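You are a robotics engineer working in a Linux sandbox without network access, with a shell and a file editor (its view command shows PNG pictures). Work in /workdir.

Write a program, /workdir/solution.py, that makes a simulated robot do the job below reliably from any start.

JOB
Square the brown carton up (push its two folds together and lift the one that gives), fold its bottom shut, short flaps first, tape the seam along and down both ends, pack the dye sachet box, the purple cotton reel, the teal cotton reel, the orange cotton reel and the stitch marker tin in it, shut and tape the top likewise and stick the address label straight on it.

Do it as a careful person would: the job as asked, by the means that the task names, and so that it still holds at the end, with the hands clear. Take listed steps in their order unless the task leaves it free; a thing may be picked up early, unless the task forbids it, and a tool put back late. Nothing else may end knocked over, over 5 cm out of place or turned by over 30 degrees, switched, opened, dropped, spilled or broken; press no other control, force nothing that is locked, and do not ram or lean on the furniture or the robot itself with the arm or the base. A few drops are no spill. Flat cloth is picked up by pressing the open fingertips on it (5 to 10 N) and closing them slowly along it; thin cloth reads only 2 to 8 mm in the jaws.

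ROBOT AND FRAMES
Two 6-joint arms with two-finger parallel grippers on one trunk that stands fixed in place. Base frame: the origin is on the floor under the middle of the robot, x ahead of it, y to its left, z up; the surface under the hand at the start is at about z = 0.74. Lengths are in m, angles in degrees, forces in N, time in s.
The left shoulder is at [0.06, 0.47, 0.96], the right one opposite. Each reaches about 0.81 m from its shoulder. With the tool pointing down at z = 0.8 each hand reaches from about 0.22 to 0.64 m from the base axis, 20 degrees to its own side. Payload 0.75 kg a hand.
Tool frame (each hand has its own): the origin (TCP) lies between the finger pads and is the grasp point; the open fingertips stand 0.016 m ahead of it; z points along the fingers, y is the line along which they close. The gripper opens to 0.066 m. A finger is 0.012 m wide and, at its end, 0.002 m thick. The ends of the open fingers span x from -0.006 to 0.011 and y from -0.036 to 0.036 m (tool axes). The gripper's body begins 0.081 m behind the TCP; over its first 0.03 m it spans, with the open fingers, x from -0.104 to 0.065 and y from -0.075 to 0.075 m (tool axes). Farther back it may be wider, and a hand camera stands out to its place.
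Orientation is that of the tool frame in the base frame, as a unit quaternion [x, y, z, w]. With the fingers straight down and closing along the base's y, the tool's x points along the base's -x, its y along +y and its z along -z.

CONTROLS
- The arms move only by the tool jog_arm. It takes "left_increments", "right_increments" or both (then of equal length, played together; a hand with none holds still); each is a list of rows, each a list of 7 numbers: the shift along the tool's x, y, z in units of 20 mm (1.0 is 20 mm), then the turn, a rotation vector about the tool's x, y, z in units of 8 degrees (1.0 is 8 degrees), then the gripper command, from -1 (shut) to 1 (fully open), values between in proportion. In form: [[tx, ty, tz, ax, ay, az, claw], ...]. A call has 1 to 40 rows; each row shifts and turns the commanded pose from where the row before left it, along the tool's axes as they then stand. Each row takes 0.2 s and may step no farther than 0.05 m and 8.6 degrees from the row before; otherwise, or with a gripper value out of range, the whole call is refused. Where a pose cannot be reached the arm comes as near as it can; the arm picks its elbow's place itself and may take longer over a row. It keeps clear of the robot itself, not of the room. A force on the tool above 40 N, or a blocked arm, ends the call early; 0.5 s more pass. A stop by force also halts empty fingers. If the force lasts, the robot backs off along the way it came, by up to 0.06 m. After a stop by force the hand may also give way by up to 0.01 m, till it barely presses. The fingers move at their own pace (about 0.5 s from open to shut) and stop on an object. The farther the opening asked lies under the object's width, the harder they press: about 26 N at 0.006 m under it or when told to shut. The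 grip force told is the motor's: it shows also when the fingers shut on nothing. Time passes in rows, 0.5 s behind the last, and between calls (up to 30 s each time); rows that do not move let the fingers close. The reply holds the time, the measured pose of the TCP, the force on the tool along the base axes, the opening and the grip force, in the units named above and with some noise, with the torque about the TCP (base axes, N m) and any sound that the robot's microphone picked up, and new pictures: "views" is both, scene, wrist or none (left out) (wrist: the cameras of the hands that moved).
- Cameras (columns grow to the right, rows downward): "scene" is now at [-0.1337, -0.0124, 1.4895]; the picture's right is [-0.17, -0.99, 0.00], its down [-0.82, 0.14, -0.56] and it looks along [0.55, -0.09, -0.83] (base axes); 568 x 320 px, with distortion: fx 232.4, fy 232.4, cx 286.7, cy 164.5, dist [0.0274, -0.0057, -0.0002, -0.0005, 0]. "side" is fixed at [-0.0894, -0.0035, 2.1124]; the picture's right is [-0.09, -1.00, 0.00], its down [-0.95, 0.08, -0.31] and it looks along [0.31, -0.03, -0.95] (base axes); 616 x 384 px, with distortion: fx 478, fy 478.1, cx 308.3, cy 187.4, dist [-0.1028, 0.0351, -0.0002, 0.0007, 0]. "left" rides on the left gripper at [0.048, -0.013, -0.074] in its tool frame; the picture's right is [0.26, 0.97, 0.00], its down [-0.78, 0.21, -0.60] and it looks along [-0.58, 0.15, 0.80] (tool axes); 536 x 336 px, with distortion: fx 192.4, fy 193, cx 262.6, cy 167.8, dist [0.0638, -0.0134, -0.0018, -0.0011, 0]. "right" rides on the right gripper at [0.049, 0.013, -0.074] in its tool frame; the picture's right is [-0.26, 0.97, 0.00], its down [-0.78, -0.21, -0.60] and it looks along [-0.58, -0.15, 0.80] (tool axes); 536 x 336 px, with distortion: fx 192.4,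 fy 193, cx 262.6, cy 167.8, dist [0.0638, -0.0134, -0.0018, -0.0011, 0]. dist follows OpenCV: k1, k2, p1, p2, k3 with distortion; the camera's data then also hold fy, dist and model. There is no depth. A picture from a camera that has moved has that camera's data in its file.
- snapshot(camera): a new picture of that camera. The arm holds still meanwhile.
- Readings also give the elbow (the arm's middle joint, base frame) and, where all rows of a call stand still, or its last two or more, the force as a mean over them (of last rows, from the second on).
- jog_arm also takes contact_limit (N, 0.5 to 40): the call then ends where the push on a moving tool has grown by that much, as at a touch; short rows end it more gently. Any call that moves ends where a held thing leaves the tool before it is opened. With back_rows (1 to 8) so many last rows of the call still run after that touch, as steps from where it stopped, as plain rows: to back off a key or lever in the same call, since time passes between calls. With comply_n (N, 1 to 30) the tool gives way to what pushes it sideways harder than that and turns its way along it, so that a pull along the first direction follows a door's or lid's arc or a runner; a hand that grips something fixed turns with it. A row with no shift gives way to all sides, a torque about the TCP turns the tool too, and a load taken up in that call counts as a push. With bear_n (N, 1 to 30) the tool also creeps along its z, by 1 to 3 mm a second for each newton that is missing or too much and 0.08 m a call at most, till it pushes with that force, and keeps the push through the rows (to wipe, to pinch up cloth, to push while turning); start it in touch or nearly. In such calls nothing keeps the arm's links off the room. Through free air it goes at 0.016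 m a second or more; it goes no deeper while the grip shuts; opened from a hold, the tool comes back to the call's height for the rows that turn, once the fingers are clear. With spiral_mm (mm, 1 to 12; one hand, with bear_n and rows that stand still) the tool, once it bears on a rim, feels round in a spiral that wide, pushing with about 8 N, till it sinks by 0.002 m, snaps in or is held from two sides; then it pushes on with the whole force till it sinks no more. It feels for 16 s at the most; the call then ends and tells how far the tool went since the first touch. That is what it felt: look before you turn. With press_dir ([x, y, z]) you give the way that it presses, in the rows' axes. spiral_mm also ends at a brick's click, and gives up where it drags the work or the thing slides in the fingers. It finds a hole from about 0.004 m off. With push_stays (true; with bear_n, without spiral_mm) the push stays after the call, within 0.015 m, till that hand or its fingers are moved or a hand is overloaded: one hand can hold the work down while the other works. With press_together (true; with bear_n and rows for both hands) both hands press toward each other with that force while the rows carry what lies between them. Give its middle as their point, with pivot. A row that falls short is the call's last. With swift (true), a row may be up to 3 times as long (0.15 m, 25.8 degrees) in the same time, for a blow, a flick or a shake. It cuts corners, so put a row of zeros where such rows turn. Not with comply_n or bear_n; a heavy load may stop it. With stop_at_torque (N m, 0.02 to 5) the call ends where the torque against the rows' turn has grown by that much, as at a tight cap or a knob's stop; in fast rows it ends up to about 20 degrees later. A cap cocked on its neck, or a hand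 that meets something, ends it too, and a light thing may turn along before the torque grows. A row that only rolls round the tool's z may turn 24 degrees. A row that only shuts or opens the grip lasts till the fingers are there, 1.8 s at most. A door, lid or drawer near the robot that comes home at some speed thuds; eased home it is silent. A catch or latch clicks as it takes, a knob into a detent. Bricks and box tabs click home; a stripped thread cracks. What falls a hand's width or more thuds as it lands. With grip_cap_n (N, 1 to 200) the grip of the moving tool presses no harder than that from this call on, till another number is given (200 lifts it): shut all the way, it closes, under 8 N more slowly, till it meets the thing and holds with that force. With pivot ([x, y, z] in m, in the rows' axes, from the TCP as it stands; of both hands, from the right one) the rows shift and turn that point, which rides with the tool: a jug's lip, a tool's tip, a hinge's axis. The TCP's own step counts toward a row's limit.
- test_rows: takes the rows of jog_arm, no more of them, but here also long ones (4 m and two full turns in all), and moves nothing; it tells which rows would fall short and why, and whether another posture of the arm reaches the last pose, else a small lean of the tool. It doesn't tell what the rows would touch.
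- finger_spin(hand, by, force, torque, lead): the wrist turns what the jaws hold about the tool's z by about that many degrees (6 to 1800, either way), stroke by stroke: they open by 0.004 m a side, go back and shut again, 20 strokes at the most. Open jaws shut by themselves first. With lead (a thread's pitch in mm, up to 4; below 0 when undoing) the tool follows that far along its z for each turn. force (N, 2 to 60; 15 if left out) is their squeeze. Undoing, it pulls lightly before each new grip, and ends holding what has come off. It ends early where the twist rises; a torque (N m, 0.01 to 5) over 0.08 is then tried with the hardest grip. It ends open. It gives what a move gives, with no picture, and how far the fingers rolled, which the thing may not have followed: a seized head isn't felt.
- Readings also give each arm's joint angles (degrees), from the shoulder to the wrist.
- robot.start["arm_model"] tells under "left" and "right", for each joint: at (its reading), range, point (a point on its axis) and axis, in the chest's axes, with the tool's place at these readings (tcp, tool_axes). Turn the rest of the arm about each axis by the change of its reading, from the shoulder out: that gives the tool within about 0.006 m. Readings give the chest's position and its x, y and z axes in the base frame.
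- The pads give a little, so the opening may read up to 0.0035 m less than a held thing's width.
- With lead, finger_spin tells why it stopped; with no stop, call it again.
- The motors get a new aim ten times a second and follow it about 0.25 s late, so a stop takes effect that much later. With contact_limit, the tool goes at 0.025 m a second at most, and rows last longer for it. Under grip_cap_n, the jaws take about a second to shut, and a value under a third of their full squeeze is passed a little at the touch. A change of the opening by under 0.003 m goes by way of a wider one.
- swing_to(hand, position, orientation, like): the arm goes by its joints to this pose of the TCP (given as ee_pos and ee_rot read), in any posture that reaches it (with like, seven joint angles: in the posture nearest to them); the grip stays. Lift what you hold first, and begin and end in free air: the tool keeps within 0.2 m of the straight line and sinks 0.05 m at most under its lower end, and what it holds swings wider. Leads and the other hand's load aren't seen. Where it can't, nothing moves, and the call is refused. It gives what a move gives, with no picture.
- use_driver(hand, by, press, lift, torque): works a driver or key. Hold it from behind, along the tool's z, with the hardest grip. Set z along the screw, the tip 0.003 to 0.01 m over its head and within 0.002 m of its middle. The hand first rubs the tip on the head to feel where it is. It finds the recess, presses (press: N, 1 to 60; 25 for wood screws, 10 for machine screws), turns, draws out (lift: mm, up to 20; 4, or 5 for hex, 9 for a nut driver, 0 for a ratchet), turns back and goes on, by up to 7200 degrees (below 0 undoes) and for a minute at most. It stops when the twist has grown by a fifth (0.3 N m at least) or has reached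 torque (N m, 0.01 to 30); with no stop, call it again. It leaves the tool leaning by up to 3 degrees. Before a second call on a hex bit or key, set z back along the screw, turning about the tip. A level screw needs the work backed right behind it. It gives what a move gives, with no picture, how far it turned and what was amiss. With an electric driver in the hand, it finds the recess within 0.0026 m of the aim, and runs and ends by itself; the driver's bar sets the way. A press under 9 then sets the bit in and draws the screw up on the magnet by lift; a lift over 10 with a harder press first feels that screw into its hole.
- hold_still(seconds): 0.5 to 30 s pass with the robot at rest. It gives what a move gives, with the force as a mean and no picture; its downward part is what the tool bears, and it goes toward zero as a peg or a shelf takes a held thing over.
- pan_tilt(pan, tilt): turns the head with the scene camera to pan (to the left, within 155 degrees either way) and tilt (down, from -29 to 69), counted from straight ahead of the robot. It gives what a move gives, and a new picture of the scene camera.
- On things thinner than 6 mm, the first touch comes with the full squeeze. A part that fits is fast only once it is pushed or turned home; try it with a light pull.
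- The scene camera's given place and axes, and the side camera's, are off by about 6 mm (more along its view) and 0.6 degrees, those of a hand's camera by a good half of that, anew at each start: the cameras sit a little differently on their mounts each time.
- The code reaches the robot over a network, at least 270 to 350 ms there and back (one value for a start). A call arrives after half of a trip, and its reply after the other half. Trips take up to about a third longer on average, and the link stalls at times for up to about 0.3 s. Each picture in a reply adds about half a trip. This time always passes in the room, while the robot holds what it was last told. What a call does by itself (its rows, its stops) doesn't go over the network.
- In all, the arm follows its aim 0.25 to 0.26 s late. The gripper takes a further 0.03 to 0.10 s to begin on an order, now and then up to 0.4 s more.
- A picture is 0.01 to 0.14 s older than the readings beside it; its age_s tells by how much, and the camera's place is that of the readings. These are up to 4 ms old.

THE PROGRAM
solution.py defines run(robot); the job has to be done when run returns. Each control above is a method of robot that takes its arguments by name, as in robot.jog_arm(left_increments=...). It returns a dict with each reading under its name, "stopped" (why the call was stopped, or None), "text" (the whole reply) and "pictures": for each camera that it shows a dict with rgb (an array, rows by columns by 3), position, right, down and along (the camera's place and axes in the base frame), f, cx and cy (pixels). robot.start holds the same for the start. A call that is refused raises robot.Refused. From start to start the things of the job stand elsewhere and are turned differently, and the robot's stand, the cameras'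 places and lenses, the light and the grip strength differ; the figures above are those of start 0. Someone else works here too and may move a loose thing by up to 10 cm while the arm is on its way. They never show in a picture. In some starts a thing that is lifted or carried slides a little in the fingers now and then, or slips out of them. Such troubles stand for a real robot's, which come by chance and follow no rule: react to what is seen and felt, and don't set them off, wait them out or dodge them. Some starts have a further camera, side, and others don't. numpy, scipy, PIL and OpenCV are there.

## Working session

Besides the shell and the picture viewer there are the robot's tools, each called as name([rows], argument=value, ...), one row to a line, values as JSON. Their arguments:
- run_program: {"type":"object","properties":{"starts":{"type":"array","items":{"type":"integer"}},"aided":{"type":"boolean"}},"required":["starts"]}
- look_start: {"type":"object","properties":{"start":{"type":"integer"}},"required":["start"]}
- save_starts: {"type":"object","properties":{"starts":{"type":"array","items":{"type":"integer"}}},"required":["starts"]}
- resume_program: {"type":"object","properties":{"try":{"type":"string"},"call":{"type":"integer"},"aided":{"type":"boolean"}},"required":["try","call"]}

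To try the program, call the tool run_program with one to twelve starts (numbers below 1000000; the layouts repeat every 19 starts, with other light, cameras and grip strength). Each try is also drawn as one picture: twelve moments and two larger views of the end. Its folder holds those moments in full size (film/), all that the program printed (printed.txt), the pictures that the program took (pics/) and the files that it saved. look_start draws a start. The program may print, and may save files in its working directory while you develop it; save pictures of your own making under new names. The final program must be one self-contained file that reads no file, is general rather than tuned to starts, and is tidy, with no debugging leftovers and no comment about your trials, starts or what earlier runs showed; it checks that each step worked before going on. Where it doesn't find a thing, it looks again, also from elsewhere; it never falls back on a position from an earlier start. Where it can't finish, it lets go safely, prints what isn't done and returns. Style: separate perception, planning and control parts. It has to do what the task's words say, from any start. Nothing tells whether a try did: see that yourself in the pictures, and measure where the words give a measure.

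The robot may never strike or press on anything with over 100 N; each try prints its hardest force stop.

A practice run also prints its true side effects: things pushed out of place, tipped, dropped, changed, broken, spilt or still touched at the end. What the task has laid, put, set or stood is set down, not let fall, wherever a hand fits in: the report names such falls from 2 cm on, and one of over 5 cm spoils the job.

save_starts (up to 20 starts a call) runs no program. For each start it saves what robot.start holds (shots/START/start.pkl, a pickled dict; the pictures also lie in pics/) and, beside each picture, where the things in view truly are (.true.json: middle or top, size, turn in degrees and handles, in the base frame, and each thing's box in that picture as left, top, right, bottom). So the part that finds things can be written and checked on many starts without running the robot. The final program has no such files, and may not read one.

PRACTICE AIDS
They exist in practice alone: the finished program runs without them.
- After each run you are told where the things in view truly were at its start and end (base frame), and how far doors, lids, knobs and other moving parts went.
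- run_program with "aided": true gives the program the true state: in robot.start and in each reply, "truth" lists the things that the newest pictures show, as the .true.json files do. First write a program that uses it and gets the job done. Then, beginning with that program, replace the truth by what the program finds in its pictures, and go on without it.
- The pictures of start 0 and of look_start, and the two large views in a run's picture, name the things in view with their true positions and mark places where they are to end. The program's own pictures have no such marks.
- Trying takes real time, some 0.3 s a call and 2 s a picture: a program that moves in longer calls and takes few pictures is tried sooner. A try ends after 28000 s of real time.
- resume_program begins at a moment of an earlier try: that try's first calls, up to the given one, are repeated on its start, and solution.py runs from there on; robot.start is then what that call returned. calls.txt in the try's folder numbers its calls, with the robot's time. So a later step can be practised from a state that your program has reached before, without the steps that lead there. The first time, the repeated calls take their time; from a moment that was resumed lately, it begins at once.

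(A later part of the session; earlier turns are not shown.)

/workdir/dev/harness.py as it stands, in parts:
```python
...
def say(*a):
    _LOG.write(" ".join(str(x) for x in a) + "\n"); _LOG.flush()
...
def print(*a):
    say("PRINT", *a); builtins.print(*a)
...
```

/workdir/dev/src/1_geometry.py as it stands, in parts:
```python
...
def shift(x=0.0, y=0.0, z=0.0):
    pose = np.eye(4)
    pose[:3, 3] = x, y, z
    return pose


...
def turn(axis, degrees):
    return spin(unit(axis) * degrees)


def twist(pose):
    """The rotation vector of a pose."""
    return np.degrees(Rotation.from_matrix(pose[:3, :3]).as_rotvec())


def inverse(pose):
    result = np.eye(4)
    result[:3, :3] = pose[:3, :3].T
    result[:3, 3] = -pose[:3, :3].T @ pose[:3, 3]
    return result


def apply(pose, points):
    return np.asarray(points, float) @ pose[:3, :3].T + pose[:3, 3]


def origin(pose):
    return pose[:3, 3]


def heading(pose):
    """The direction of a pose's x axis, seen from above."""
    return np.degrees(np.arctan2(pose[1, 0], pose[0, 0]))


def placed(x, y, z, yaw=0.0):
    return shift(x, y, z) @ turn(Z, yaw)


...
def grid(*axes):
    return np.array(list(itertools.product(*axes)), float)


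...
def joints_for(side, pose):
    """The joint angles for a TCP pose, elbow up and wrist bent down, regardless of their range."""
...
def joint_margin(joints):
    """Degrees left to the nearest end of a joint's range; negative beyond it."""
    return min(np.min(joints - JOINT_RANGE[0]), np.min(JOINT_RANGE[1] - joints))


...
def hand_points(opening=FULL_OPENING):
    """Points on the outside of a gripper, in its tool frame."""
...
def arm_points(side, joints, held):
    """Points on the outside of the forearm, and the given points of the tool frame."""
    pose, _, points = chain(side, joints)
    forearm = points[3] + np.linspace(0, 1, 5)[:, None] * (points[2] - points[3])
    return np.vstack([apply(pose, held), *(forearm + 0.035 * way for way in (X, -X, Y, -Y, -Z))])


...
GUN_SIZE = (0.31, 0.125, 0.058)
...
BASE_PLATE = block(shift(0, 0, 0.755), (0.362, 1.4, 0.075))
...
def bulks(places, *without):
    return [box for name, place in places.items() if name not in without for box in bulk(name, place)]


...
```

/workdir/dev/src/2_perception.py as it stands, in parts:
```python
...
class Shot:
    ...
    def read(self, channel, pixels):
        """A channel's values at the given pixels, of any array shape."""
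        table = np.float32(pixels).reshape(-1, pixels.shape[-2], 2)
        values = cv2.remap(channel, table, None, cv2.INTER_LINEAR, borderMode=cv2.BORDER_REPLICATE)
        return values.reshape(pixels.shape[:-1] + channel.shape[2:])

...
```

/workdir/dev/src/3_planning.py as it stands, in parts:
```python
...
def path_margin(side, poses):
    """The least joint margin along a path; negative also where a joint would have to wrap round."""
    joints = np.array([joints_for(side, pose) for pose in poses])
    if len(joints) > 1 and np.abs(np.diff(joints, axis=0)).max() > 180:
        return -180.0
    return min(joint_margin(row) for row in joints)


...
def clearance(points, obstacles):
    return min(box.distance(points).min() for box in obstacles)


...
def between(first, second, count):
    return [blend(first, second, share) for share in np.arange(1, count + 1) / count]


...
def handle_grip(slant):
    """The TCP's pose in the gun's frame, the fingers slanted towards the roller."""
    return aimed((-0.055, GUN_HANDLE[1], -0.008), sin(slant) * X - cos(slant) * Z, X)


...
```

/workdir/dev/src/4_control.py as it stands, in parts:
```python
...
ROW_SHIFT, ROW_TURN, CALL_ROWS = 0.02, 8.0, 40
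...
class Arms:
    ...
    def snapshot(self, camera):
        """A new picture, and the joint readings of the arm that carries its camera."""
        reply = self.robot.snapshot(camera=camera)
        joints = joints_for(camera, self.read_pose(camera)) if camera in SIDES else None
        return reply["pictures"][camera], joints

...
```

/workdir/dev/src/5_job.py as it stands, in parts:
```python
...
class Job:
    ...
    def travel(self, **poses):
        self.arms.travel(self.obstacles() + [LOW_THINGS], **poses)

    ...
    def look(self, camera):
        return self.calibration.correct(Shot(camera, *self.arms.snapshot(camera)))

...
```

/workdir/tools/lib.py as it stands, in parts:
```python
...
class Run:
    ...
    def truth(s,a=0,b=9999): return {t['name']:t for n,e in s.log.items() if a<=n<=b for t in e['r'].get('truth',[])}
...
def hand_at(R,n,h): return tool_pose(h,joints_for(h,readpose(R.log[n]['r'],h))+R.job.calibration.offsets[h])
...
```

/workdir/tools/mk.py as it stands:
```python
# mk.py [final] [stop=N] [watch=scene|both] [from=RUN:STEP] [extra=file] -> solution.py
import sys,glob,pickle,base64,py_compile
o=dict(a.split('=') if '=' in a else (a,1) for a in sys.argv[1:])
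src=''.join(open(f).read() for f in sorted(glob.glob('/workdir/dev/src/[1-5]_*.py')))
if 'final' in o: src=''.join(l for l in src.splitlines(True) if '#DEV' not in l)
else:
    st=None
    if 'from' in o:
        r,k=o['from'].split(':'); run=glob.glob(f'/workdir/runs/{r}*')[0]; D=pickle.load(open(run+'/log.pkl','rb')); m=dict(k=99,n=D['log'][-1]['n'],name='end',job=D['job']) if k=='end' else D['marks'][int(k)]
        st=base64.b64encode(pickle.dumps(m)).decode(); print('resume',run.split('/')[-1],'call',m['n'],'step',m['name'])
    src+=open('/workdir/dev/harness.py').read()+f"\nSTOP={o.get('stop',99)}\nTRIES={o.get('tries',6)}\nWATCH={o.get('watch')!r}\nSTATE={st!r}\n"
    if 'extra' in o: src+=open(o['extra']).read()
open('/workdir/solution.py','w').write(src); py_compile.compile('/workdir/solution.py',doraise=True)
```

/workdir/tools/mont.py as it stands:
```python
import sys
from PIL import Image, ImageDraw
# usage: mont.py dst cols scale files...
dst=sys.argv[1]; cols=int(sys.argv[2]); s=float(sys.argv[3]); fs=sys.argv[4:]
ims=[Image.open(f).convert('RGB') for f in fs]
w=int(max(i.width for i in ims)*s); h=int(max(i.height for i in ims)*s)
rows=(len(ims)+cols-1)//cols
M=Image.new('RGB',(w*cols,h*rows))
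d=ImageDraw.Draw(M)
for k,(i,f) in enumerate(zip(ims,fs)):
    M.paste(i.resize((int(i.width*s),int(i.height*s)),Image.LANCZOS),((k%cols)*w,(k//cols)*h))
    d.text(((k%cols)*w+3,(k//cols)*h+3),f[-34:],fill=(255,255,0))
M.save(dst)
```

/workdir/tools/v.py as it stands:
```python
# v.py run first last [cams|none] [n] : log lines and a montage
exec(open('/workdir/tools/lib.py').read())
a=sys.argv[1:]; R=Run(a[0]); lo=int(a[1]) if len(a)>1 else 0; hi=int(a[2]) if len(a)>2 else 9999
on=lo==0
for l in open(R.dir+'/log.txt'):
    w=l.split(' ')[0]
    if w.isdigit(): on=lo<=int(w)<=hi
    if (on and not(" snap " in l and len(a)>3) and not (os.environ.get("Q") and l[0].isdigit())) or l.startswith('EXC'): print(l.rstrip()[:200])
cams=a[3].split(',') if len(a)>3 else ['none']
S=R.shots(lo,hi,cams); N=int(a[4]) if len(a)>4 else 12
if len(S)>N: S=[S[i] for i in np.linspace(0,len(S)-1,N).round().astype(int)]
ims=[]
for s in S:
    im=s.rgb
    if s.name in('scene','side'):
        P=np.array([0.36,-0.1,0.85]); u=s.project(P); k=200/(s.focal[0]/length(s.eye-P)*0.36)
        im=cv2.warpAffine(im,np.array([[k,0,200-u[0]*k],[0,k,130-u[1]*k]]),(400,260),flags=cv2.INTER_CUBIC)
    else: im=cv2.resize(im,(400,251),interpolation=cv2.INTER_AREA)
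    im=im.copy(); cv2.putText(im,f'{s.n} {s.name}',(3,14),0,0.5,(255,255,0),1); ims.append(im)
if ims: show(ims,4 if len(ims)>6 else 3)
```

```bash
cd /workdir; sed -n '466,496p;526,536p;575,604p' runs/108_start221/log.txt | grep -v "confirm\|before\|snap\|touch\|take_gun" | cut -c1-170; awk '/^def locate_gun/,/^def locate_label/' dev/src/2_perception.py; grep -h "gun fit" runs/108*/log.txt | cut -c14-100
```

```text
    tape gun ([0.366, -0.553], 0) 0.57
    tape gun ([0.363, -0.555], -2) 0.39
535 t1254 take:2256 jog_ | r [ 0.312 -0.57   0.761] e[1 0 0] r0.4 o0.0218
536 t1258 take:2262 jog_ | r [ 0.312 -0.569  0.93 ] e[ 1  1 -1] r0.6 o0.0294
540 t1271 lay_tape:2552 jog_ | l [ 0.284 -0.007  0.918] e[-3 -2 -2] r0.1
541 t1274 lay_tape:2553 jog_ | l [ 0.285 -0.005  0.861] e[-2  0  2] r0.5 F[-6 11 25] T0.28
542 t1278 roll:2535 jog_ | r [ 0.49  -0.181  1.001] e[1 2 0] r0.2 o0.0216
   >> roller [135  69 -46] believed [145   3 -35] lean -2 []
      gun fit [ -0.0004   0.0005   0.0093   0.0698 -13.961    0.0437] [36, 30] 0.7424242424242424
546 t1284 roll:2535 jog_ | r [ 0.469 -0.172  1.033] e[-6 11 -3] r1.3 F[  7  -2 -10] T0.95 o0.0227
548 t1293 roll:2535 jog_ | r [ 0.37  -0.075  1.051] e[ 35 -24  -4] r6.5 F[ 7 -9  2] T2.50 o0.0338
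    TEXT heard: rip, rip, rip
   >> roller [111  -4  15] believed [62  0 14] lean 36 ['rip', 'rip', 'rip']
550 t1296 lay_tape:2560 jog_ | l [0.271 0.008 0.92 ] e[0 0 0] r0.5
552 t1308 lay_tape:2562 jog_ | l [ 0.39  -0.007  0.861] e[-1 -2  2] r1.1 F[-9  7 25] T0.19
553 t1315 roll:2535 jog_ | r [0.204 0.071 1.042] e[-1  1 -2] r0.7 F[ -2 -18  -9] T0.54 o0.0216
PRINT Trying again: the right arm cannot reach [0.14 0.1  0.93].
   @ tape:2541 lay_tape:2564 roll:2535
586 t1396 take:2262 jog_ | r [ 0.315 -0.57   0.929] e[ 2  0 -2] r0.2 o0.0313
590 t1409 lay_tape:2552 jog_ | l [0.267 0.009 0.918] e[-2  0 -2] r0.3
591 t1412 lay_tape:2553 jog_ | l [0.267 0.009 0.861] e[-2  0  2] r0.6 F[-1  5 22] T0.17
592 t1415 roll:2535 jog_ | r [ 0.468 -0.173  1.002] e[1 1 0] r0.3 o0.0216
   >> roller [136  56 -54] believed [144   2 -35] lean -2 []
      gun fit [  0.0003   0.0004   0.0072   0.0282 -10.3539   0.0289] [29, 22] 0.8823529411764706
596 t1421 roll:2535 jog_ | r [ 0.449 -0.161  1.031] e[-6 10 -4] r1.0 F[  7  -2 -11] T1.02 o0.0229
598 t1431 roll:2535 jog_ | r [ 0.364 -0.07   1.039] e[ 47 -33 -15] r7.2 F[  5 -20  -9] T1.97 o0.0311
636 t1534 take:2262 jog_ | r [ 0.319 -0.571  0.928] e[ 1  0 -3] r0.3 o0.0216
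640 t1546 lay_tape:2552 jog_ | l [0.235 0.037 0.917] e[-1  0 -3] r0.5
641 t1550 lay_tape:2553 jog_ | l [0.235 0.036 0.861] e[-2 -1  2] r1.0 F[-1  8 25] T0.18
642 t1553 roll:2535 jog_ | r [ 0.468 -0.1    1.   ] e[ 1  2 -2] r0.4 o0.0216
   >> roller [138 -19 -39] believed [144   2 -36] lean -2 []
      gun fit [-0.0038 -0.0003 -0.0067  0.0558  4.6676  0.0299] [41, 30] 0.8028169014084507
646 t1559 roll:2535 jog_ | r [ 0.455 -0.081  1.035] e[-8 10 -4] r1.4 F[  7  -2 -11] T0.99 o0.0225
648 t1568 roll:2535 jog_ | r [0.302 0.016 1.057] e[ 3  1 -1] r1.1 F[-1 -7  3] T0.36 o0.0218
    TEXT heard: rip, rip, rip
   >> roller [17  1 15] believed [ 5  4 14] lean 22 ['rip', 'rip', 'rip']
650 t1571 lay_tape:2560 jog_ | l [0.218 0.049 0.917] e[-1  2 -3] r0.4
652 t1583 lay_tape:2562 jog_ | l [0.337 0.056 0.861] e[-3  0  2] r0.8 F[-2  3 28] T0.34
653 t1590 roll:2535 jog_ | r [0.152 0.112 1.042] e[ 2  2 -5] r1.3 F[  2 -16  -8] T0.52 o0.0216
    TEXT heard: rip, rip, rip, rip
   >> roller [-146    4    3] believed [-143    1    6] lean 26 ['rip', 'rip', 'rip', 'rip']
655 t1598 roll:2535 jog_ | r [0.091 0.14  0.94 ] e[19  2  9] r1.8 F[-5  5  4] T0.57 o0.0223
657 t1602 roll:2535 jog_ | r [0.141 0.12  0.975] e[15  0  5] r3.1 F[-9 21 -4] T0.72 o0.0229
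659 t1606 roll:2535 jog_ | r [0.136 0.137 1.   ] e[ 20   6 -73] r6.6 o0.0218
    TEXT stopped in row 13 (right hand): the force on the tool passed its limit at 40 N (the readings are from after the stop); the commanded pose is now the measured one
660 t1606 roll:2535 swin | l [0.338 0.054 0.861] e[0 0 0] r0.2
661 t1608 roll:2535 swin | r [0.137 0.137 1.   ] e[ 1  0 -1] r0.2 o0.0218
PRINT Trying again: stopped in row 13 (right hand): the force on the tool passed its limit at 40 N (the readings are from after the stop).
   @ tape:2541 lay_tape:2566 roll:2535
def locate_gun(shots, tcp, grip):
    """How the hand at tcp holds the gun, as the TCP's pose in the gun's frame; None if it does not show."""
    def varied(values):
        return shift(*origin(grip) + values[:3]) @ spin(values[3:]) @ shift(*-origin(grip)) @ grip

    spread = np.array([0.004, 0.002, 0.004, 0.7, 5, 0.7])
    values, misfits = fit_outline(shots, lambda values: gun_blocks(tcp @ inverse(varied(values))), spread, (20, 12, 6, 3))
    close = np.abs(np.concatenate(misfits)) < 2
    say("      gun fit", values, [len(m) for m in misfits], close.mean())  #DEV
    return varied(values) if close.sum() > max(15, 0.6 * len(close)) else None


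def locate_label(shots, frame, tilting):
 [-0.002   0.0001 -0.003   0.0789 -0.0824  0.0378] [38, 39] 0.922077922077922
 [-0.0062 -0.0003 -0.0009  0.0314 -1.4709 -0.0416] [65, 27] 0.967391304347826
 [-0.0007  0.0005 -0.0062  0.1133  2.4886  0.0877] [37, 52] 0.8651685393258427
 [-0.0021  0.0002 -0.0026  0.1168 11.1181  0.0872] [70, 39] 0.908256880733945
 [-0.0015 -0.     -0.0049  0.131   1.7291  0.0363] [46, 31] 0.8701298701298701
 [-0.0076 -0.0001 -0.0034  0.0603  1.3179  0.1173] [58, 41] 0.8282828282828283
 [-0.0065  0.     -0.0035  0.0709  1.9881  0.1156] [55, 40] 0.8210526315789474
 [-0.0046 -0.0001 -0.0028  0.1019 -3.1483  0.0529] [68, 51] 0.957983193277311
 [-0.0056 -0.0003 -0.0023  0.0944 -3.2372  0.0095] [60, 46] 0.8867924528301887
 [-0.001   0.0004 -0.0007  0.0694 -2.7918  0.0574] [64, 44] 0.9629629629629629
 [-0.0021  0.0002 -0.0006  0.0941 -1.3009  0.0507] [77, 42] 0.907563025210084
 [-0.0019 -0.0001 -0.001   0.0577 -1.0708 -0.0064] [64, 39] 0.8446601941747572
 [-0.0031  0.0002 -0.0009  0.0624 -0.9206  0.0583] [41, 38] 0.8734177215189873
 [-0.0017  0.0003  0.0002  0.0794 -1.1108  0.0687] [58, 33] 0.9120879120879121
 [-0.0008 -0.0001  0.0003  0.0073 -1.2056 -0.0292] [57, 20] 0.8701298701298701
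 [-0.0023  0.0003 -0.0031  0.0753  1.7515  0.0569] [42, 41] 0.7590361445783133
 [-0.0028  0.0003 -0.0034  0.0784  1.879   0.0713] [43, 42] 0.8117647058823529
 [-0.0027  0.0003 -0.0028  0.041  -1.7568  0.0802] [54, 43] 0.6701030927835051
 [ -0.0004   0.0005   0.0093   0.0698 -13.961    0.0437] [36, 30] 0.7424242424242424
 [  0.0003   0.0004   0.0072   0.0282 -10.3539   0.0289] [29, 22] 0.8823529411764706
 [-0.0038 -0.0003 -0.0067  0.0558  4.6676  0.0299] [41, 30] 0.8028169014084507
 [-0.0024  0.0001 -0.0022  0.0334 -1.5728 -0.0079] [48, 27] 0.9866666666666667
 [-0.0024  0.0003  0.0009  0.0678 -1.8037  0.0695] [91, 54] 0.9103448275862069
 [-0.008  -0.0003 -0.0001  0.0722 -0.9693  0.0474] [89, 40] 0.8372093023255814
 [-0.0045  0.0001  0.0005  0.0545 -1.7039  0.0871] [61, 38] 0.8383838383838383
 [-0.0062  0.0001 -0.0007  0.0727 -3.7925  0.0968] [191, 39] 0.9217391304347826
 [-0.0073 -0.0005  0.0002  0.0529 -1.1544  0.0058] [66, 45] 0.8108108108108109
 [-0.0063 -0.0004 -0.0003  0.0594 -0.7532 -0.0012] [57, 46] 0.8252427184466019
 [-0.0076 -0.0004  0.0012  0.0499 -2.5638 -0.0347] [216, 48] 0.9583333333333334
```

```bash
cd /workdir; cat > /tmp/a.py <<'E'
exec(open('/workdir/tools/lib.py').read())
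import re
for d in sorted(glob.glob('/workdir/runs/108*')):
    R=Run(d); L=open(d+'/log.txt').read().splitlines()
    for i,l in enumerate(L):
        if 'take:2262' in l and '| r ' in l and any('take_gun' in x for x in L[i-4:i]):
            n=int(l.split()[0]); r=R.log[n-1]['r']; H=hand_at(R,n-1,'right')
            T=R.truth(n-14,n-1).get('red tape gun')
            if not T: continue
            G=placed(*T['centre'],T['yaw']); loc=inverse(G)@H
            fit=next((x for x in L[i:i+14] if 'gun fit' in x),'')
            print(d[-3:],n,'gun',np.round(T['centre'][:2],3),T['yaw'],'tcp',(origin(loc)*1000).round(),'slant %.0f ask %.0f'%(np.degrees(np.arctan2(loc[0,2],-loc[2,2])),np.degrees(np.arctan2(-loc[0,1]*np.sign(loc[1,1]),abs(loc[1,1])))),'open',r['right_opening'],R.log[n]['r']['right_opening'],'fit',(re.findall(r'-?\d+\.\d*',fit)+['']*5)[4])
E
python3 /tmp/a.py; Q=1 python3 tools/v.py 108_start221 543 546 left,right,scene 3
```

```text
209 193 gun [ 0.503 -0.589] 10.0 tcp [-62. -15.  -8.] slant 44 ask 0 open 0.0216 0.0216 fit -0.0824
209 400 gun [ 0.511 -0.59 ] 9.0 tcp [-62. -15.  -6.] slant 44 ask -0 open 0.0216 0.0216 fit -1.4709
210 197 gun [ 0.362 -0.386] 18.0 tcp [-53. -23. -10.] slant 5 ask 5 open 0.0227 0.0216 fit 2.4886
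210 401 gun [ 0.362 -0.384] 22.0 tcp [-56. -23.  -9.] slant 6 ask 0 open 0.0217 0.0217 fit 11.1181
211 165 gun [ 0.371 -0.507] 11.0 tcp [-57. -15.  -8.] slant 5 ask -1 open 0.0218 0.0218 fit 1.7291
211 363 gun [ 0.379 -0.509] 9.0 tcp [-58. -16.  -7.] slant 5 ask -0 open 0.0218 0.0218 fit 1.3179
211 430 gun [ 0.38  -0.506] 8.0 tcp [-58. -16.  -8.] slant 5 ask 3 open 0.0218 0.0218 fit 1.9881
213 200 gun [ 0.465 -0.606] 0.0 tcp [-53. -13.  -5.] slant 44 ask 2 open 0.0218 0.0218 fit -3.1483
213 268 gun [ 0.465 -0.642] 20.0 tcp [-54. -14.  -4.] slant 44 ask 1 open 0.0218 0.0218 fit 
213 450 gun [ 0.471 -0.605] 1.0 tcp [-57. -13.  -5.] slant 44 ask 0 open 0.0218 0.0218 fit -3.2372
214 200 gun [ 0.442 -0.666] 17.0 tcp [-49. -22.  -7.] slant 44 ask 1 open 0.0217 0.0217 fit -2.7918
216 178 gun [ 0.417 -0.536] 13.0 tcp [-60. -18.  -7.] slant 44 ask 0 open 0.0217 0.0217 fit -1.3009
216 379 gun [ 0.422 -0.532] 11.0 tcp [-60. -18.  -8.] slant 44 ask 1 open 0.0217 0.0217 fit -1.0708
219 196 gun [ 0.42  -0.608] 11.0 tcp [-64. -18.  -7.] slant 44 ask -1 open 0.0217 0.0217 fit -0.9206
220 178 gun [ 0.444 -0.574] 17.0 tcp [-56. -18.  -6.] slant 44 ask -0 open 0.0216 0.0216 fit -1.1108
220 386 gun [ 0.449 -0.575] 17.0 tcp [-54. -17.  -6.] slant 44 ask -1 open 0.0216 0.0216 fit -1.2056
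221 201 gun [ 0.362 -0.548] 0.0 tcp [-59. -24.  -9.] slant 5 ask -0 open 0.0216 0.0216 fit 1.7515
221 267 gun [ 0.368 -0.548] -1.0 tcp [-59. -23.  -9.] slant 5 ask -1 open 0.0216 0.0216 fit 1.879
221 333 gun [ 0.367 -0.547] -1.0 tcp [-61. -23.  -9.] slant 5 ask 0 open 0.0218 0.0216 fit -1.7568
221 536 gun [ 0.37  -0.547] -1.0 tcp [-57. -24. -10.] slant 5 ask 1 open 0.0218 0.0294 fit -13.961
221 586 gun [ 0.372 -0.545] -1.0 tcp [-60. -23. -11.] slant 5 ask 1 open 0.0218 0.0313 fit -10.3539
221 636 gun [ 0.378 -0.546] 0.0 tcp [-59. -24. -12.] slant 5 ask 1 open 0.0218 0.0216 fit 4.6676
222 203 gun [ 0.373 -0.694] 13.0 tcp [-49. -16.  -4.] slant 44 ask 0 open 0.0218 0.0218 fit -1.5728
224 153 gun [ 0.471 -0.455] 10.0 tcp [-64. -18.  -6.] slant 44 ask 0 open 0.0219 0.0219 fit -1.8037
224 369 gun [ 0.478 -0.455] 8.0 tcp [-63. -19.  -8.] slant 44 ask 1 open 0.0219 0.0 fit 
225 199 gun [ 0.363 -0.688] 20.0 tcp [-54. -20.  -6.] slant 44 ask 1 open 0.0217 0.0217 fit -0.9693
225 265 gun [ 0.368 -0.686] 19.0 tcp [-54. -20.  -6.] slant 44 ask 0 open 0.0217 0.0217 fit -1.7039
225 331 gun [ 0.367 -0.687] 19.0 tcp [-56. -20.  -6.] slant 44 ask 0 open 0.0217 0.0217 fit -3.7925
225 398 gun [ 0.371 -0.686] 19.0 tcp [-52. -21.  -6.] slant 44 ask 1 open 0.0217 0.0217 fit -1.1544
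225 464 gun [ 0.364 -0.687] 19.0 tcp [-52. -20.  -7.] slant 44 ask 1 open 0.0217 0.0217 fit -0.7532
225 531 gun [ 0.363 -0.687] 20.0 tcp [-53. -20.  -4.] slant 44 ask -1 open 0.0217 0.0217 fit -2.5638
    TEXT heard: rip, snap, rip
   >> roller [123  15 -25] believed [114   3  -3] lean 1 ['rip', 'snap', 'rip']
```

View /workdir/view/a.png

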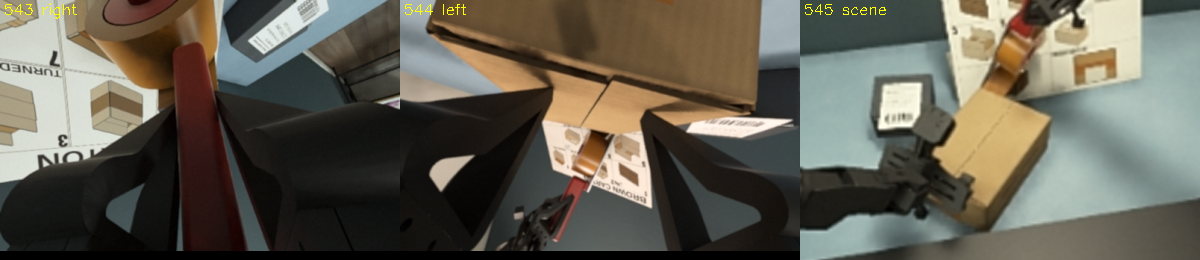

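```bash
cd /workdir; cat dev/x_gun.py; grep -n "BASE_PLATE =" -B2 -A2 dev/src/1_geometry.py; awk '/^def hand_points/,/^def hand_bulk/' dev/src/1_geometry.py; cat > /tmp/a.py <<'E'
exec(open('/workdir/tools/lib.py').read())
L=pickle.load(open('/workdir/dev/layouts.pkl','rb'))
for k,v in (L.items() if isinstance(L,dict) else enumerate(L)):
    P=v['places'] if isinstance(v,dict) else v.places
    place=P['tape gun']; obs=bulks(P,'tape gun')+[BASE_PLATE]
    row=[]
    for h,dx in ((0,0),(0.02,0),(0.04,0),(0.06,0),(0.08,0),(0.11,0),(0.17,0),(0,0.04),(0,0.08)):
        best=None
        for s in (44,35,25,15,5):
            pose=shift(z=h)@place@shift(dx,0,GUN_SIZE[2]/2)@handle_grip(s); j=joints_for('right',pose)
            if joint_margin(j)>3 and clearance(arm_points('right',j,hand_points()),obs)>0.012: best=s;break
        row.append(best)
    print(k,origin(place)[:2].round(3),round(heading(place)),row,'head room %.3f'%clearance(apply(place,grid((0.155,),(-0.06,0,0.06),(0.03,))),obs))
E
python3 /tmp/a.py
```

```text
def extra(job):
    job.take_stock()
    job.persist(lambda: None)
    job.look("scene")
270-
271-
272:BASE_PLATE = block(shift(0, 0, 0.755), (0.362, 1.4, 0.075))
273-
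274-
def hand_points(opening=FULL_OPENING):
    """Points on the outside of a gripper, in its tool frame."""
    fingers = [grid((0.0025 - wide, 0.0025 + wide), (-opening / 2 - thick, opening / 2 + thick), (z,))
               for z, wide, thick in ((FINGERTIP, 0.006, 0.003), (0.0, 0.01, 0.008), (-0.017, 0.016, 0.016),
                                      (-0.033, 0.022, 0.024), (-0.05, 0.028, 0.029), (-0.062, 0.025, 0.029))]
    body = [grid((-0.018, 0.022), (-0.075, -0.04, 0.04, 0.075), (-0.076, -0.1)), grid((-0.03, 0.03), (-0.035, 0.035), (-0.081, -0.14, -0.2))]
    cameras = [grid((-0.104, -0.065), (-0.022, 0.022), (-0.091, -0.135)), grid((0.055, 0.065), (-0.02, 0.02), (-0.072, -0.09))]
    return np.vstack(fingers + body + cameras)


def arm_points(side, joints, held):
    """Points on the outside of the forearm, and the given points of the tool frame."""
    pose, _, points = chain(side, joints)
    forearm = points[3] + np.linspace(0, 1, 5)[:, None] * (points[2] - points[3])
    return np.vstack([apply(pose, held), *(forearm + 0.035 * way for way in (X, -X, Y, -Y, -Z))])


def fingertips(point, pointing, x_towards):
    """The TCP pose that has the middle between the fingertips at a point."""
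    return aimed(point, pointing, x_towards) @ shift(z=-FINGERTIP)


# ---- The things of the job -----------------------------------------------------------

TABLE = 0.74

CARD = 0.003
HALF_LENGTH, HALF_WIDTH = 0.113, 0.078
WALL, FLAP = 0.101, 0.076
FLAT_SKEW, FLAT_HEIGHT = 2.0, 0.0112

REEL, TIN = (0.049, 0.049, 0.042), (0.049, 0.049, 0.026)
ITEMS = {"dye sachet box": (0.075, 0.04, 0.03), "purple cotton reel": REEL, "teal cotton reel": REEL,
         "orange cotton reel": REEL, "stitch marker tin": TIN}

LABEL_HEIGHT, LABEL_LENGTH, LABEL_WIDTH = 0.815, 0.114, 0.076

# The tape gun's frame: x along the handle towards the roller, z along the roll's axle.
GUN_SIZE = (0.31, 0.125, 0.058)
GUN_HUB, GUN_HANDLE, GUN_ROLLER = np.array([[0.04, 0.007, 0], [-0.093, -0.017, 0], [0.139, -0.048, 0]])
ROLL_RADIUS, ROLLER_RADIUS = 0.055, 0.015


def outside(beyond):
    """The distance from a shape, given how far a point lies beyond each pair of its sides."""
    return length(np.maximum(beyond, 0)) + np.minimum(beyond.max(axis=-1), 0)


@dataclass(frozen=True)
class Box:
    """A block, by the pose of its middle and its half sizes."""
    pose: np.ndarray
    half: np.ndarray

    def corners(self):
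        return apply(self.pose, grid((-1, 1), (-1, 1), (-1, 1)) * self.half)

    def distance(self, points):
        """How far points are from the block; negative inside it."""
        return outside(np.abs(apply(inverse(self.pose), points)) - self.half)

    def hit(self, eye, points):
        """Which of the rays from eye through the points meet the block."""
        local = inverse(self.pose)
        start = apply(local, eye)
        rays = apply(local, points) - start + 1e-12
        near, far = (-self.half - start) / rays, (self.half - start) / rays
        return np.minimum(near, far).max(axis=-1) < np.maximum(near, far).min(axis=-1)


class Drum(Box):
    """The upright cylinder that fills a block."""

    def corners(self):
        return apply(self.pose, [(cos(angle), sin(angle), end) for angle in range(0, 360, 30) for end in (-1, 1)] * self.half)

    def distance(self, points):
        local = apply(inverse(self.pose), points)
        return outside(np.stack([length(local[..., :2]), np.abs(local[..., 2])], axis=-1) - self.half[1:])


def block(pose, size):
    """A block of the given size that stands on a pose."""
    return Box(pose @ shift(z=size[2] / 2), np.array(size) / 2)


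BASE_PLATE = block(shift(0, 0, 0.755), (0.362, 1.4, 0.075))


def hand_bulk(pose):
0 [ 0.494 -0.582] 11 [44, 44, 44, 44, 44, 44, 44, 44, 44] head room 0.037
1 [ 0.365 -0.38 ] 15 [None, None, None, None, None, None, 44, None, None] head room 0.051
2 [ 0.379 -0.482] 14 [5, 25, 25, 25, 35, 44, 44, 44, 44] head room 0.054
3 [ 0.372 -0.639] 9 [15, 15, 15, 25, 35, 44, 44, 35, 44] head room 0.056
4 [ 0.456 -0.598] 4 [44, 44, 44, 44, 44, 44, 44, 44, 44] head room 0.013
5 [ 0.441 -0.659] 16 [44, 44, 44, 44, 44, 44, 44, 44, 44] head room 0.023
6 [ 0.401 -0.555] 0 [25, 25, 35, 44, 44, 44, 44, 44, 44] head room 0.092
7 [ 0.405 -0.522] 12 [25, 25, 35, 44, 44, 44, 44, 44, 44] head room 0.114
8 [ 0.404 -0.451] 7 [25, 15, 35, 44, 44, 44, 44, 44, 35] head room 0.045
9 [ 0.373 -0.457] 10 [5, 5, 15, 15, 35, 44, 44, 35, 44] head room 0.062
10 [ 0.42  -0.579] 10 [44, 44, 44, 44, 44, 44, 44, 44, 44] head room 0.054
11 [ 0.444 -0.564] 18 [44, 44, 44, 44, 44, 44, 44, 44, 44] head room -0.007
12 [ 0.364 -0.534] 2 [5, 15, 15, 25, 35, 44, 44, 25, 44] head room 0.038
13 [ 0.379 -0.695] 12 [44, 44, 44, 44, 44, 44, 44, 44, 44] head room 0.037
14 [ 0.41  -0.522] -2 [5, 15, 35, 44, 44, 44, 44, 44, 44] head room 0.076
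15 [ 0.479 -0.466] 7 [44, 44, 44, 44, 44, 44, 44, 44, 44] head room 0.067
16 [ 0.347 -0.665] 24 [44, 44, 44, 44, 44, 44, 44, 44, 44] head room 0.060
17 [ 0.456 -0.578] -5 [44, 44, 44, 44, 44, 44, 44, 44, 44] head room 0.084
18 [ 0.379 -0.533] 15 [15, 25, 25, 35, 35, 44, 44, 44, 44] head room 0.068
```

```bash
cd /workdir; sed -n 40,81p dev/harness.py; cat dev/x_slip.py
```

```text
            job = s.job
            s.log.append(dict(n=s.n, name=name, where=where, r={k: v for k, v in r.items() if k != "pictures"}, pics=pics,
                              cal=job and _pack(job.calibration), goal=job and {h: _pack(job.arms.goal(h)) for h in SIDES}))
            if ("survey" in str(where) or where[0].startswith("travel") or name == "snapshot" and not WATCH) and not r.get("stopped") and "out of reach" not in r["text"]: return r
            line = f"{s.n} t{r.get('time_s',0):.0f} {where[0] if where else ''} {name[:4]}"
            if name == "snapshot": line += " " + kw["camera"]
            for h in SIDES:
                if job and (h + "_increments" in kw or kw.get("hand") == h):
                    job.arms.reading = r; p, g = job.arms.pose(h), job.arms.goal(h).pose
                    line += f" | {h[0]} {np.round(origin(p), 3)} e{np.round((origin(p) - origin(g)) * 1000).astype(int)} r{apart(p, g)[1]:.1f}"
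                    if job.arms.goal(h).push.any(): line += f" F{np.round(r[h + '_wrist_force']).astype(int)} T{length(r[h + '_wrist_torque']):.2f}"
                    if job.arms.goal(h).opening < 0.065: line += f" o{r[h + '_opening']:.4f}"
            say(line)
            for l in r["text"].split("\n"):
                if not l.startswith(("time_s", "left_", "right_", "chest", "head", "left joints", "right joints", "stops so")) and l.strip() and l not in ("stopped: None", "taken"): say("    TEXT", l[:200])
            T = {t["name"]: t for t in r.get("truth", [])}
            if pics and T and "survey" not in str(where) and _carton(T) not in ("", getattr(s, "_said", None)): s._said = _carton(T); say("      TRUE", s._said)
            return r
        call.__name__ = name
        return call
def print(*a):
    say("PRINT", *a); builtins.print(*a)
def run(robot):
    state = _unpack(pickle.loads(base64.b64decode(STATE))) if STATE else None
    rec = _Rec(robot, state["n"] if state else 0); marks = rec.marks = {}
    if state:
        job = state["job"]; job.arms.robot = rec; job.arms.reading = robot.start
        for k, v in vars(Job(rec)).items(): job.__dict__.setdefault(k, v)
    else: job = Job(rec)
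    rec.job = job
    try:
        for k, (name, step) in enumerate(job.steps() + [("end", lambda: None)]):
            if state and k < {n: i for i, (n, _) in enumerate(job.steps())}.get(state["name"], 1 if state["k"] < 3 else 99): continue
            marks[k] = dict(k=k, n=rec.n, name=name, job=_pack(job))
            if k >= STOP: break
            say(f"== {k} {name} (call {rec.n})"); job.persist(step, TRIES)
        if "extra" in globals():
            extra(job); marks[99] = dict(k=99, n=rec.n, name="extra", job=_pack(job))
    except Exception as e:
        say("EXC", type(e).__name__, str(e)[:130], "@", " ".join(f"{x.name}:{x.lineno}" for x in traceback.extract_tb(e.__traceback__)[2:]))
    finally:
        pickle.dump(dict(log=rec.log, marks=marks, job=_pack(job)), open("log.pkl", "wb"))
_set_down, _dropped = Job.set_down, set()
def _sd(self, side, way, opening):
    name = self.holds[side].name
    if sys._getframe(1).f_code.co_name == "pack" and name not in _dropped:
        _dropped.add(name)
        rng = np.random.default_rng(int(abs(origin(way[0])[1]) * 1e6))
        d = apply(turn(Z, heading(self.carton.pose)), (rng.uniform(-0.03, 0.03), rng.uniform(-0.0, 0.03) * np.sign(-SLOTS[name][1] + 1e-9), 0))
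        self.travel(left=shift(*d) @ way[0])
        self.arms.move(CAREFUL, left=Goal(blend(shift(*d) @ way[0], way[1], rng.uniform(0, 0.6)), opening=None))
        self.arms.grip(left=FULL_OPENING); self.arms.wait(2); self.look("left")
        say("DROP", [(t["name"][:6], np.round(apply(inverse(self.carton.pose), np.array(t["centre"])) * 1000 + (0, 0, 52)).astype(int).tolist(), t.get("tilt")) for t in self.arms.robot.last.get("truth", []) if t["name"] in ITEMS and t["name"] not in self.places])
        raise Failure("injected drop")
    return _set_down(self, side, way, opening)
Job.set_down = _sd
```

```bash
cd /workdir; cat > dev/x_look.py <<'E'
def extra(job):
    for c in ("scene","right"): job.look(c)
    with suppress(Exception): job.arms.robot.snapshot(camera="side")
    say([ (t["name"],t.get("centre"),t.get("yaw"),t.get("tilt"),t.get("handles")) for t in job.arms.robot.last.get("truth",[]) if "gun" in t["name"]])
E
python3 tools/mk.py from=108_start224:14 stop=0 extra=dev/x_look.py
```

```text
resume 108_start224 call 357 step tape the top
```

resume_program(try="108_start224", call=397, aided=true)

```text
start 224: the program ran to its end; ended at 932 s after 3 calls; force stops 0; side effects: yarn gun is still touched; picture: runs/111_start224/film.png
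truly, at the start (base frame, m): brown carton middle [0.442, -0.045, 0.742], turned -90.0 degrees; dye sachet box middle [0.449, 0.183, 0.755], turned 10.0 degrees; brown carton inside top [0.397, -0.045, 0.818], turned -90.0 degrees; purple cotton reel middle [0.362, 0.306, 0.761], turned -159.0 degrees; teal cotton reel middle [0.337, 0.23, 0.761], turned -80.0 degrees; orange cotton reel middle [0.479, 0.308, 0.761], turned -128.0 degrees; stitch marker tin middle [0.38, 0.399, 0.753], turned 77.0 degrees; address label middle [0.562, 0.23, 0.815], turned -90.0 degrees; label feeder middle [0.588, 0.23, 0.777], turned -90.0 degrees; brown carton left bottom flap middle [0.357, -0.01, 0.748], turned to 0.0 degrees (shut 90.0, open 0.0); brown carton front bottom flap middle [0.353, -0.045, 0.742], turned to 0.0 degrees (shut 90.0, open 0.0); brown carton back bottom flap middle [0.353, -0.195, 0.751], turned to 0.0 degrees (shut 90.0, open 0.0); brown carton left wall middle [0.442, -0.01, 0.748], turned to 2.0 degrees (shut 90.0, open 0.0); brown carton back wall middle [0.442, -0.195, 0.751], turned to 178.0 degrees (shut 90.0, open 0.0); brown carton left top flap middle [0.527, -0.01, 0.748], turned to 0.0 degrees (shut 90.0, open 0.0); brown carton front top flap middle [0.531, -0.045, 0.742], turned to 0.0 degrees (shut 90.0, open 0.0)
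truly, at the end (base frame, m): brown carton middle [0.405, -0.029, 0.792], turned -33.0 degrees; dye sachet box middle [0.324, -0.108, 0.761], turned -124.0 degrees; brown carton inside top [0.363, -0.093, 0.748], turned -33.0 degrees; purple cotton reel middle [0.359, -0.148, 0.767], turned 152.0 degrees; teal cotton reel middle [0.391, -0.098, 0.767], turned -1.0 degrees; orange cotton reel middle [0.372, -0.04, 0.767], turned 6.0 degrees; stitch marker tin middle [0.379, -0.067, 0.801], turned 89.0 degrees; address label middle [0.562, 0.23, 0.815], turned -90.0 degrees; red tape gun middle [0.312, -0.468, 0.804], turned 8.0 degrees; brown carton back wall middle [0.326, -0.161, 0.792], turned to 92.5 degrees (shut 90.0, open 0.0); brown carton back top flap middle [0.341, -0.138, 0.869], turned to 46.2 degrees (shut 90.0, open 0.0); brown carton back bottom flap middle [0.347, -0.129, 0.742], turned to 90.1 degrees (shut 90.0, open 0.0); brown carton right wall middle [0.459, -0.156, 0.792], turned to 87.5 degrees (shut 90.0, open 0.0); brown carton right top flap middle [0.427, -0.137, 0.829], turned to 104.9 degrees (shut 90.0, open 0.0); brown carton right bottom flap middle [0.426, -0.137, 0.746], turned to 89.8 degrees (shut 90.0, open 0.0); brown carton left top flap middle [0.303, -0.053, 0.829], turned to 104.8 degrees (shut 90.0, open 0.0)
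truly, parts that move: brown carton left bottom flap turns from 90 (shut) to 0 (open) degrees: 0 at the start, 0 to 172 on the way, 89.8 at the end; brown carton front bottom flap turns from 90 (shut) to 0 (open) degrees: 0 at the start, -1.7 to 90.7 on the way, 90.1 at the end; brown carton back bottom flap turns from 90 (shut) to 0 (open) degrees: 0 at the start, 0 to 90.7 on the way, 90.1 at the end; brown carton left wall turns from 90 (shut) to 0 (open) degrees: 2 at the start, 2 to 135 on the way, 87.5 at the end; brown carton back wall turns from 90 (shut) to 0 (open) degrees: 178 at the start, 45 to 178 on the way, 92.5 at the end; brown carton left top flap turns from 90 (shut) to 0 (open) degrees: 0 at the start, -0.5 to 172 on the way, 104.8 at the end; brown carton front top flap turns from 90 (shut) to 0 (open) degrees: 0 at the start, -75.3 to 90.7 on the way, 45.7 at the end; brown carton back top flap turns from 90 (shut) to 0 (open) degrees: 0 at the start, -78.1 to 90.7 on the way, 46.2 at the end
```

```bash
cd /workdir; tail -2 runs/111*/log.txt | cut -c1-250; ls runs/111*/pics runs/111*/film | head -30; python3 tools/mont.py view/a.png 3 1 $(ls runs/111*/pics/*.png | tail -2) $(ls runs/111*/film/*.png | tail -1)
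```

```text
[('red tape gun', [0.312, -0.468, 0.804], 8.0, 18, [[0.226, -0.498, 0.833]])]
runs/111_start224/film:
00_0s.png
01_36s.png
02_66s.png
03_120s.png
04_176s.png
05_224s.png
06_317s.png
07_404s.png
08_556s.png
09_766s.png
10_852s.png
11_932s.png

runs/111_start224/pics:
450_scene.json
450_scene.png
451_right.json
451_right.png
452_side.json
452_side.png
```

View /workdir/view/a.png

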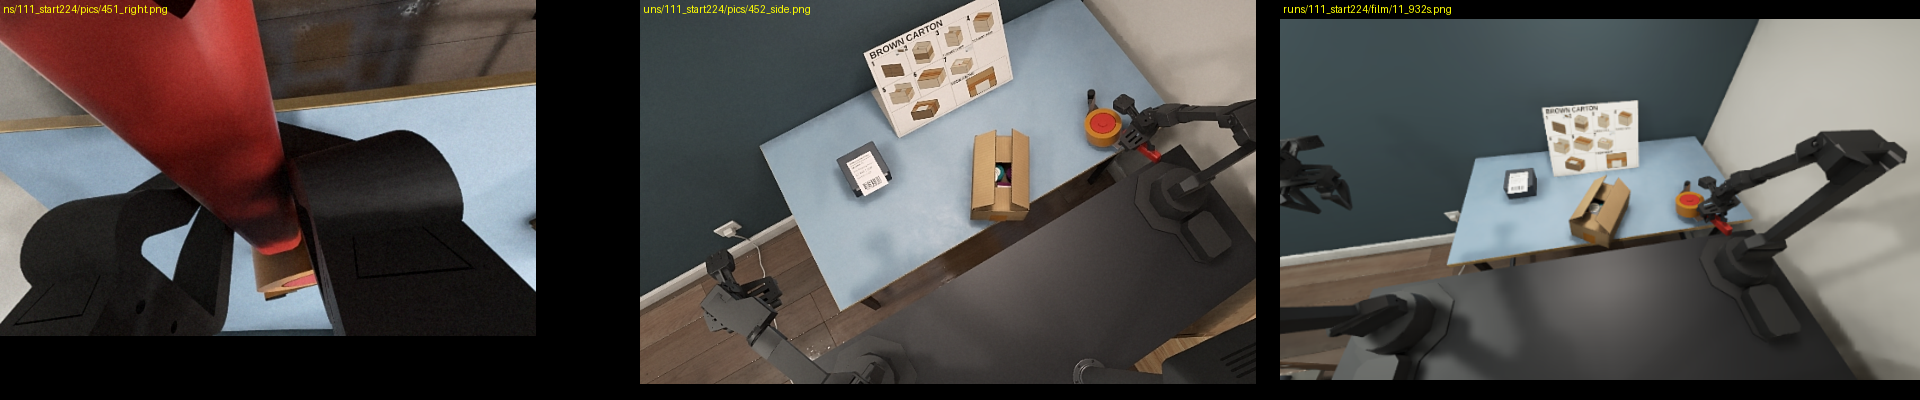

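```bash
cd /workdir; cat > dev/x_body.py <<'E'
def extra(job):
    arms=job.arms; rng=np.random.default_rng(0); out=[]
    job.travel(right=shift(0.42,-0.5,0.98)@handle_grip(25)@shift(0))
    start=arms.hands["right"].commanded
    while len(out)<420:
        pose=placed(rng.uniform(0.22,0.38),rng.uniform(-0.62,-0.33),rng.uniform(0.76,0.95),rng.uniform(-45,45))@shift(*-origin(handle_grip(0)))@handle_grip(rng.uniform(-10,48))
        if rng.random()<0.3: pose=pose@turn(Z,rng.choice([-60,60,90,-90]))
        j=joints_for("right",pose)
        if joint_margin(j)<2 or path_margin("right",between(start,pose,8))<2: continue
        d=inverse(start)@pose
        r=arms.robot.test_rows(right_increments=[[*(origin(d)/ROW_SHIFT),*(twist(d)/ROW_TURN),1.0]])
        out.append((pose,r["text"]))
    pickle.dump(out,open("body.pkl","wb"))
E
python3 tools/mk.py from=108_start221:1 stop=0 extra=dev/x_body.py; sed -n 20,39p dev/harness.py
```

```text
resume 108_start221 call 43 step square the carton and stand it on its top
    return o
def _carton(T):
    o = [n[13:].replace(" flap", "").replace("bottom", "B").replace("top", "T").replace(" wall", "W").replace("front", "f").replace("back", "b").replace("left", "l").replace("right", "r").replace(" ", "") + "=%.0f" % t["now"] for n, t in T.items() if n.startswith("brown carton ") and "now" in t and abs(t["now"]) > 1.5]
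    c, i = T.get("brown carton"), T.get("brown carton inside")
    return (f"in {i['top']} yaw {i['yaw']} " if i else "") + (f"tilt {c['tilt']} " if c else "") + " ".join(sorted(o))
class _Rec:
    def __init__(s, robot, n):
        s.robot, s.start, s.Refused, s.n, s.log, s.job, s.last = robot, robot.start, robot.Refused, n, [], None, robot.start
    def __getattr__(s, name):
        def call(**kw):
            if WATCH and name == "jog_arm": kw.setdefault("views", WATCH)
            s.n += 1
            try: r = getattr(s.robot, name)(**kw)
            except s.Refused as e: say(s.n, "REFUSED", name, e); raise
            s.last = r
            f = sys._getframe(1); where = []
            while f and len(where) < 2:
                if not f.f_code.co_qualname.startswith(("Arms", "run", "_", "<")) and "<" not in f.f_code.co_name: where.append(f"{f.f_code.co_name}:{f.f_lineno}")
                f = f.f_back
            pics = {c: dict(p, rgb=cv2.imencode(".png", p["rgb"])[1].tobytes()) for c, p in (r.get("pictures") or {}).items()}
```

```bash
cd /workdir; sed -i 's/r=arms.robot.test_rows/r=arms.robot.robot.test_rows/' dev/x_body.py; python3 tools/mk.py from=108_start221:1 stop=0 extra=dev/x_body.py
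```

```text
resume 108_start221 call 43 step square the carton and stand it on its top
```

resume_program(try="108_start221", call=43, aided=true)

```text
start 221: the program ran to its end; ended at 256 s after 421 calls; force stops 0; side effects: none; picture: runs/112_start221/film.png
truly, at the start (base frame, m): brown carton middle [0.35, -0.147, 0.742], turned -78.0 degrees; dye sachet box middle [0.258, 0.274, 0.755], turned 161.0 degrees; brown carton inside top [0.306, -0.156, 0.818], turned -78.0 degrees; purple cotton reel middle [0.383, 0.226, 0.761], turned -56.0 degrees; teal cotton reel middle [0.248, 0.042, 0.761], turned -80.0 degrees; orange cotton reel middle [0.39, 0.015, 0.761], turned 96.0 degrees; stitch marker tin middle [0.363, 0.102, 0.753], turned -30.0 degrees; address label middle [0.484, 0.084, 0.815], turned -96.0 degrees; brown carton left wall middle [0.343, -0.113, 0.748], turned to 2.0 degrees (shut 90.0, open 0.0); brown carton left bottom flap middle [0.26, -0.13, 0.748], turned to 0.0 degrees (shut 90.0, open 0.0); brown carton front bottom flap middle [0.263, -0.165, 0.742], turned to 0.0 degrees (shut 90.0, open 0.0); brown carton back wall middle [0.38, -0.294, 0.751], turned to 178.0 degrees (shut 90.0, open 0.0); brown carton left top flap middle [0.426, -0.096, 0.748], turned to 0.0 degrees (shut 90.0, open 0.0); brown carton back bottom flap middle [0.293, -0.312, 0.751], turned to 0.0 degrees (shut 90.0, open 0.0); brown carton front top flap middle [0.437, -0.129, 0.742], turned to 0.0 degrees (shut 90.0, open 0.0); brown carton back top flap middle [0.467, -0.276, 0.751], turned to 0.0 degrees (shut 90.0, open 0.0)
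truly, at the end (base frame, m): brown carton middle [0.35, -0.147, 0.742], turned -78.0 degrees; dye sachet box middle [0.258, 0.274, 0.755], turned 161.0 degrees; brown carton inside top [0.306, -0.156, 0.818], turned -78.0 degrees; purple cotton reel middle [0.383, 0.226, 0.761], turned -56.0 degrees; teal cotton reel middle [0.248, 0.042, 0.761], turned -80.0 degrees; orange cotton reel middle [0.39, 0.015, 0.761], turned 96.0 degrees; stitch marker tin middle [0.363, 0.102, 0.753], turned -30.0 degrees; address label middle [0.484, 0.084, 0.815], turned -96.0 degrees; red tape gun middle [0.362, -0.549, 0.769], turned 1.0 degrees; brown carton right bottom flap middle [0.304, -0.345, 0.744], turned to -0.0 degrees (shut 90.0, open 0.0); brown carton right wall middle [0.387, -0.328, 0.744], turned to 2.0 degrees (shut 90.0, open 0.0); brown carton back bottom flap middle [0.293, -0.312, 0.751], turned to 0.0 degrees (shut 90.0, open 0.0); brown carton back wall middle [0.38, -0.294, 0.751], turned to 178.0 degrees (shut 90.0, open 0.0); brown carton right top flap middle [0.47, -0.311, 0.744], turned to -0.0 degrees (shut 90.0, open 0.0); brown carton back top flap middle [0.467, -0.276, 0.751], turned to 0.0 degrees (shut 90.0, open 0.0); leaflet middle [0.615, -0.237, 0.873], turned -86.0 degrees
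truly, parts that move: brown carton left wall turns from 90 (shut) to 0 (open) degrees: 2 at the start, 2 to 2 on the way, 2 at the end; brown carton left bottom flap turns from 90 (shut) to 0 (open) degrees: 0 at the start, 0 to 0 on the way, 0 at the end; brown carton front bottom flap turns from 90 (shut) to 0 (open) degrees: 0 at the start, 0 to 0 on the way, 0 at the end; brown carton back wall turns from 90 (shut) to 0 (open) degrees: 178 at the start, 178 to 178 on the way, 178 at the end; brown carton left top flap turns from 90 (shut) to 0 (open) degrees: 0 at the start, 0 to 0 on the way, 0 at the end; brown carton back bottom flap turns from 90 (shut) to 0 (open) degrees: 0 at the start, 0 to 0 on the way, 0 at the end; brown carton front top flap turns from 90 (shut) to 0 (open) degrees: 0 at the start, 0 to 0 on the way, 0 at the end; brown carton back top flap turns from 90 (shut) to 0 (open) degrees: 0 at the start, 0 to 0 on the way, 0 at the end
```

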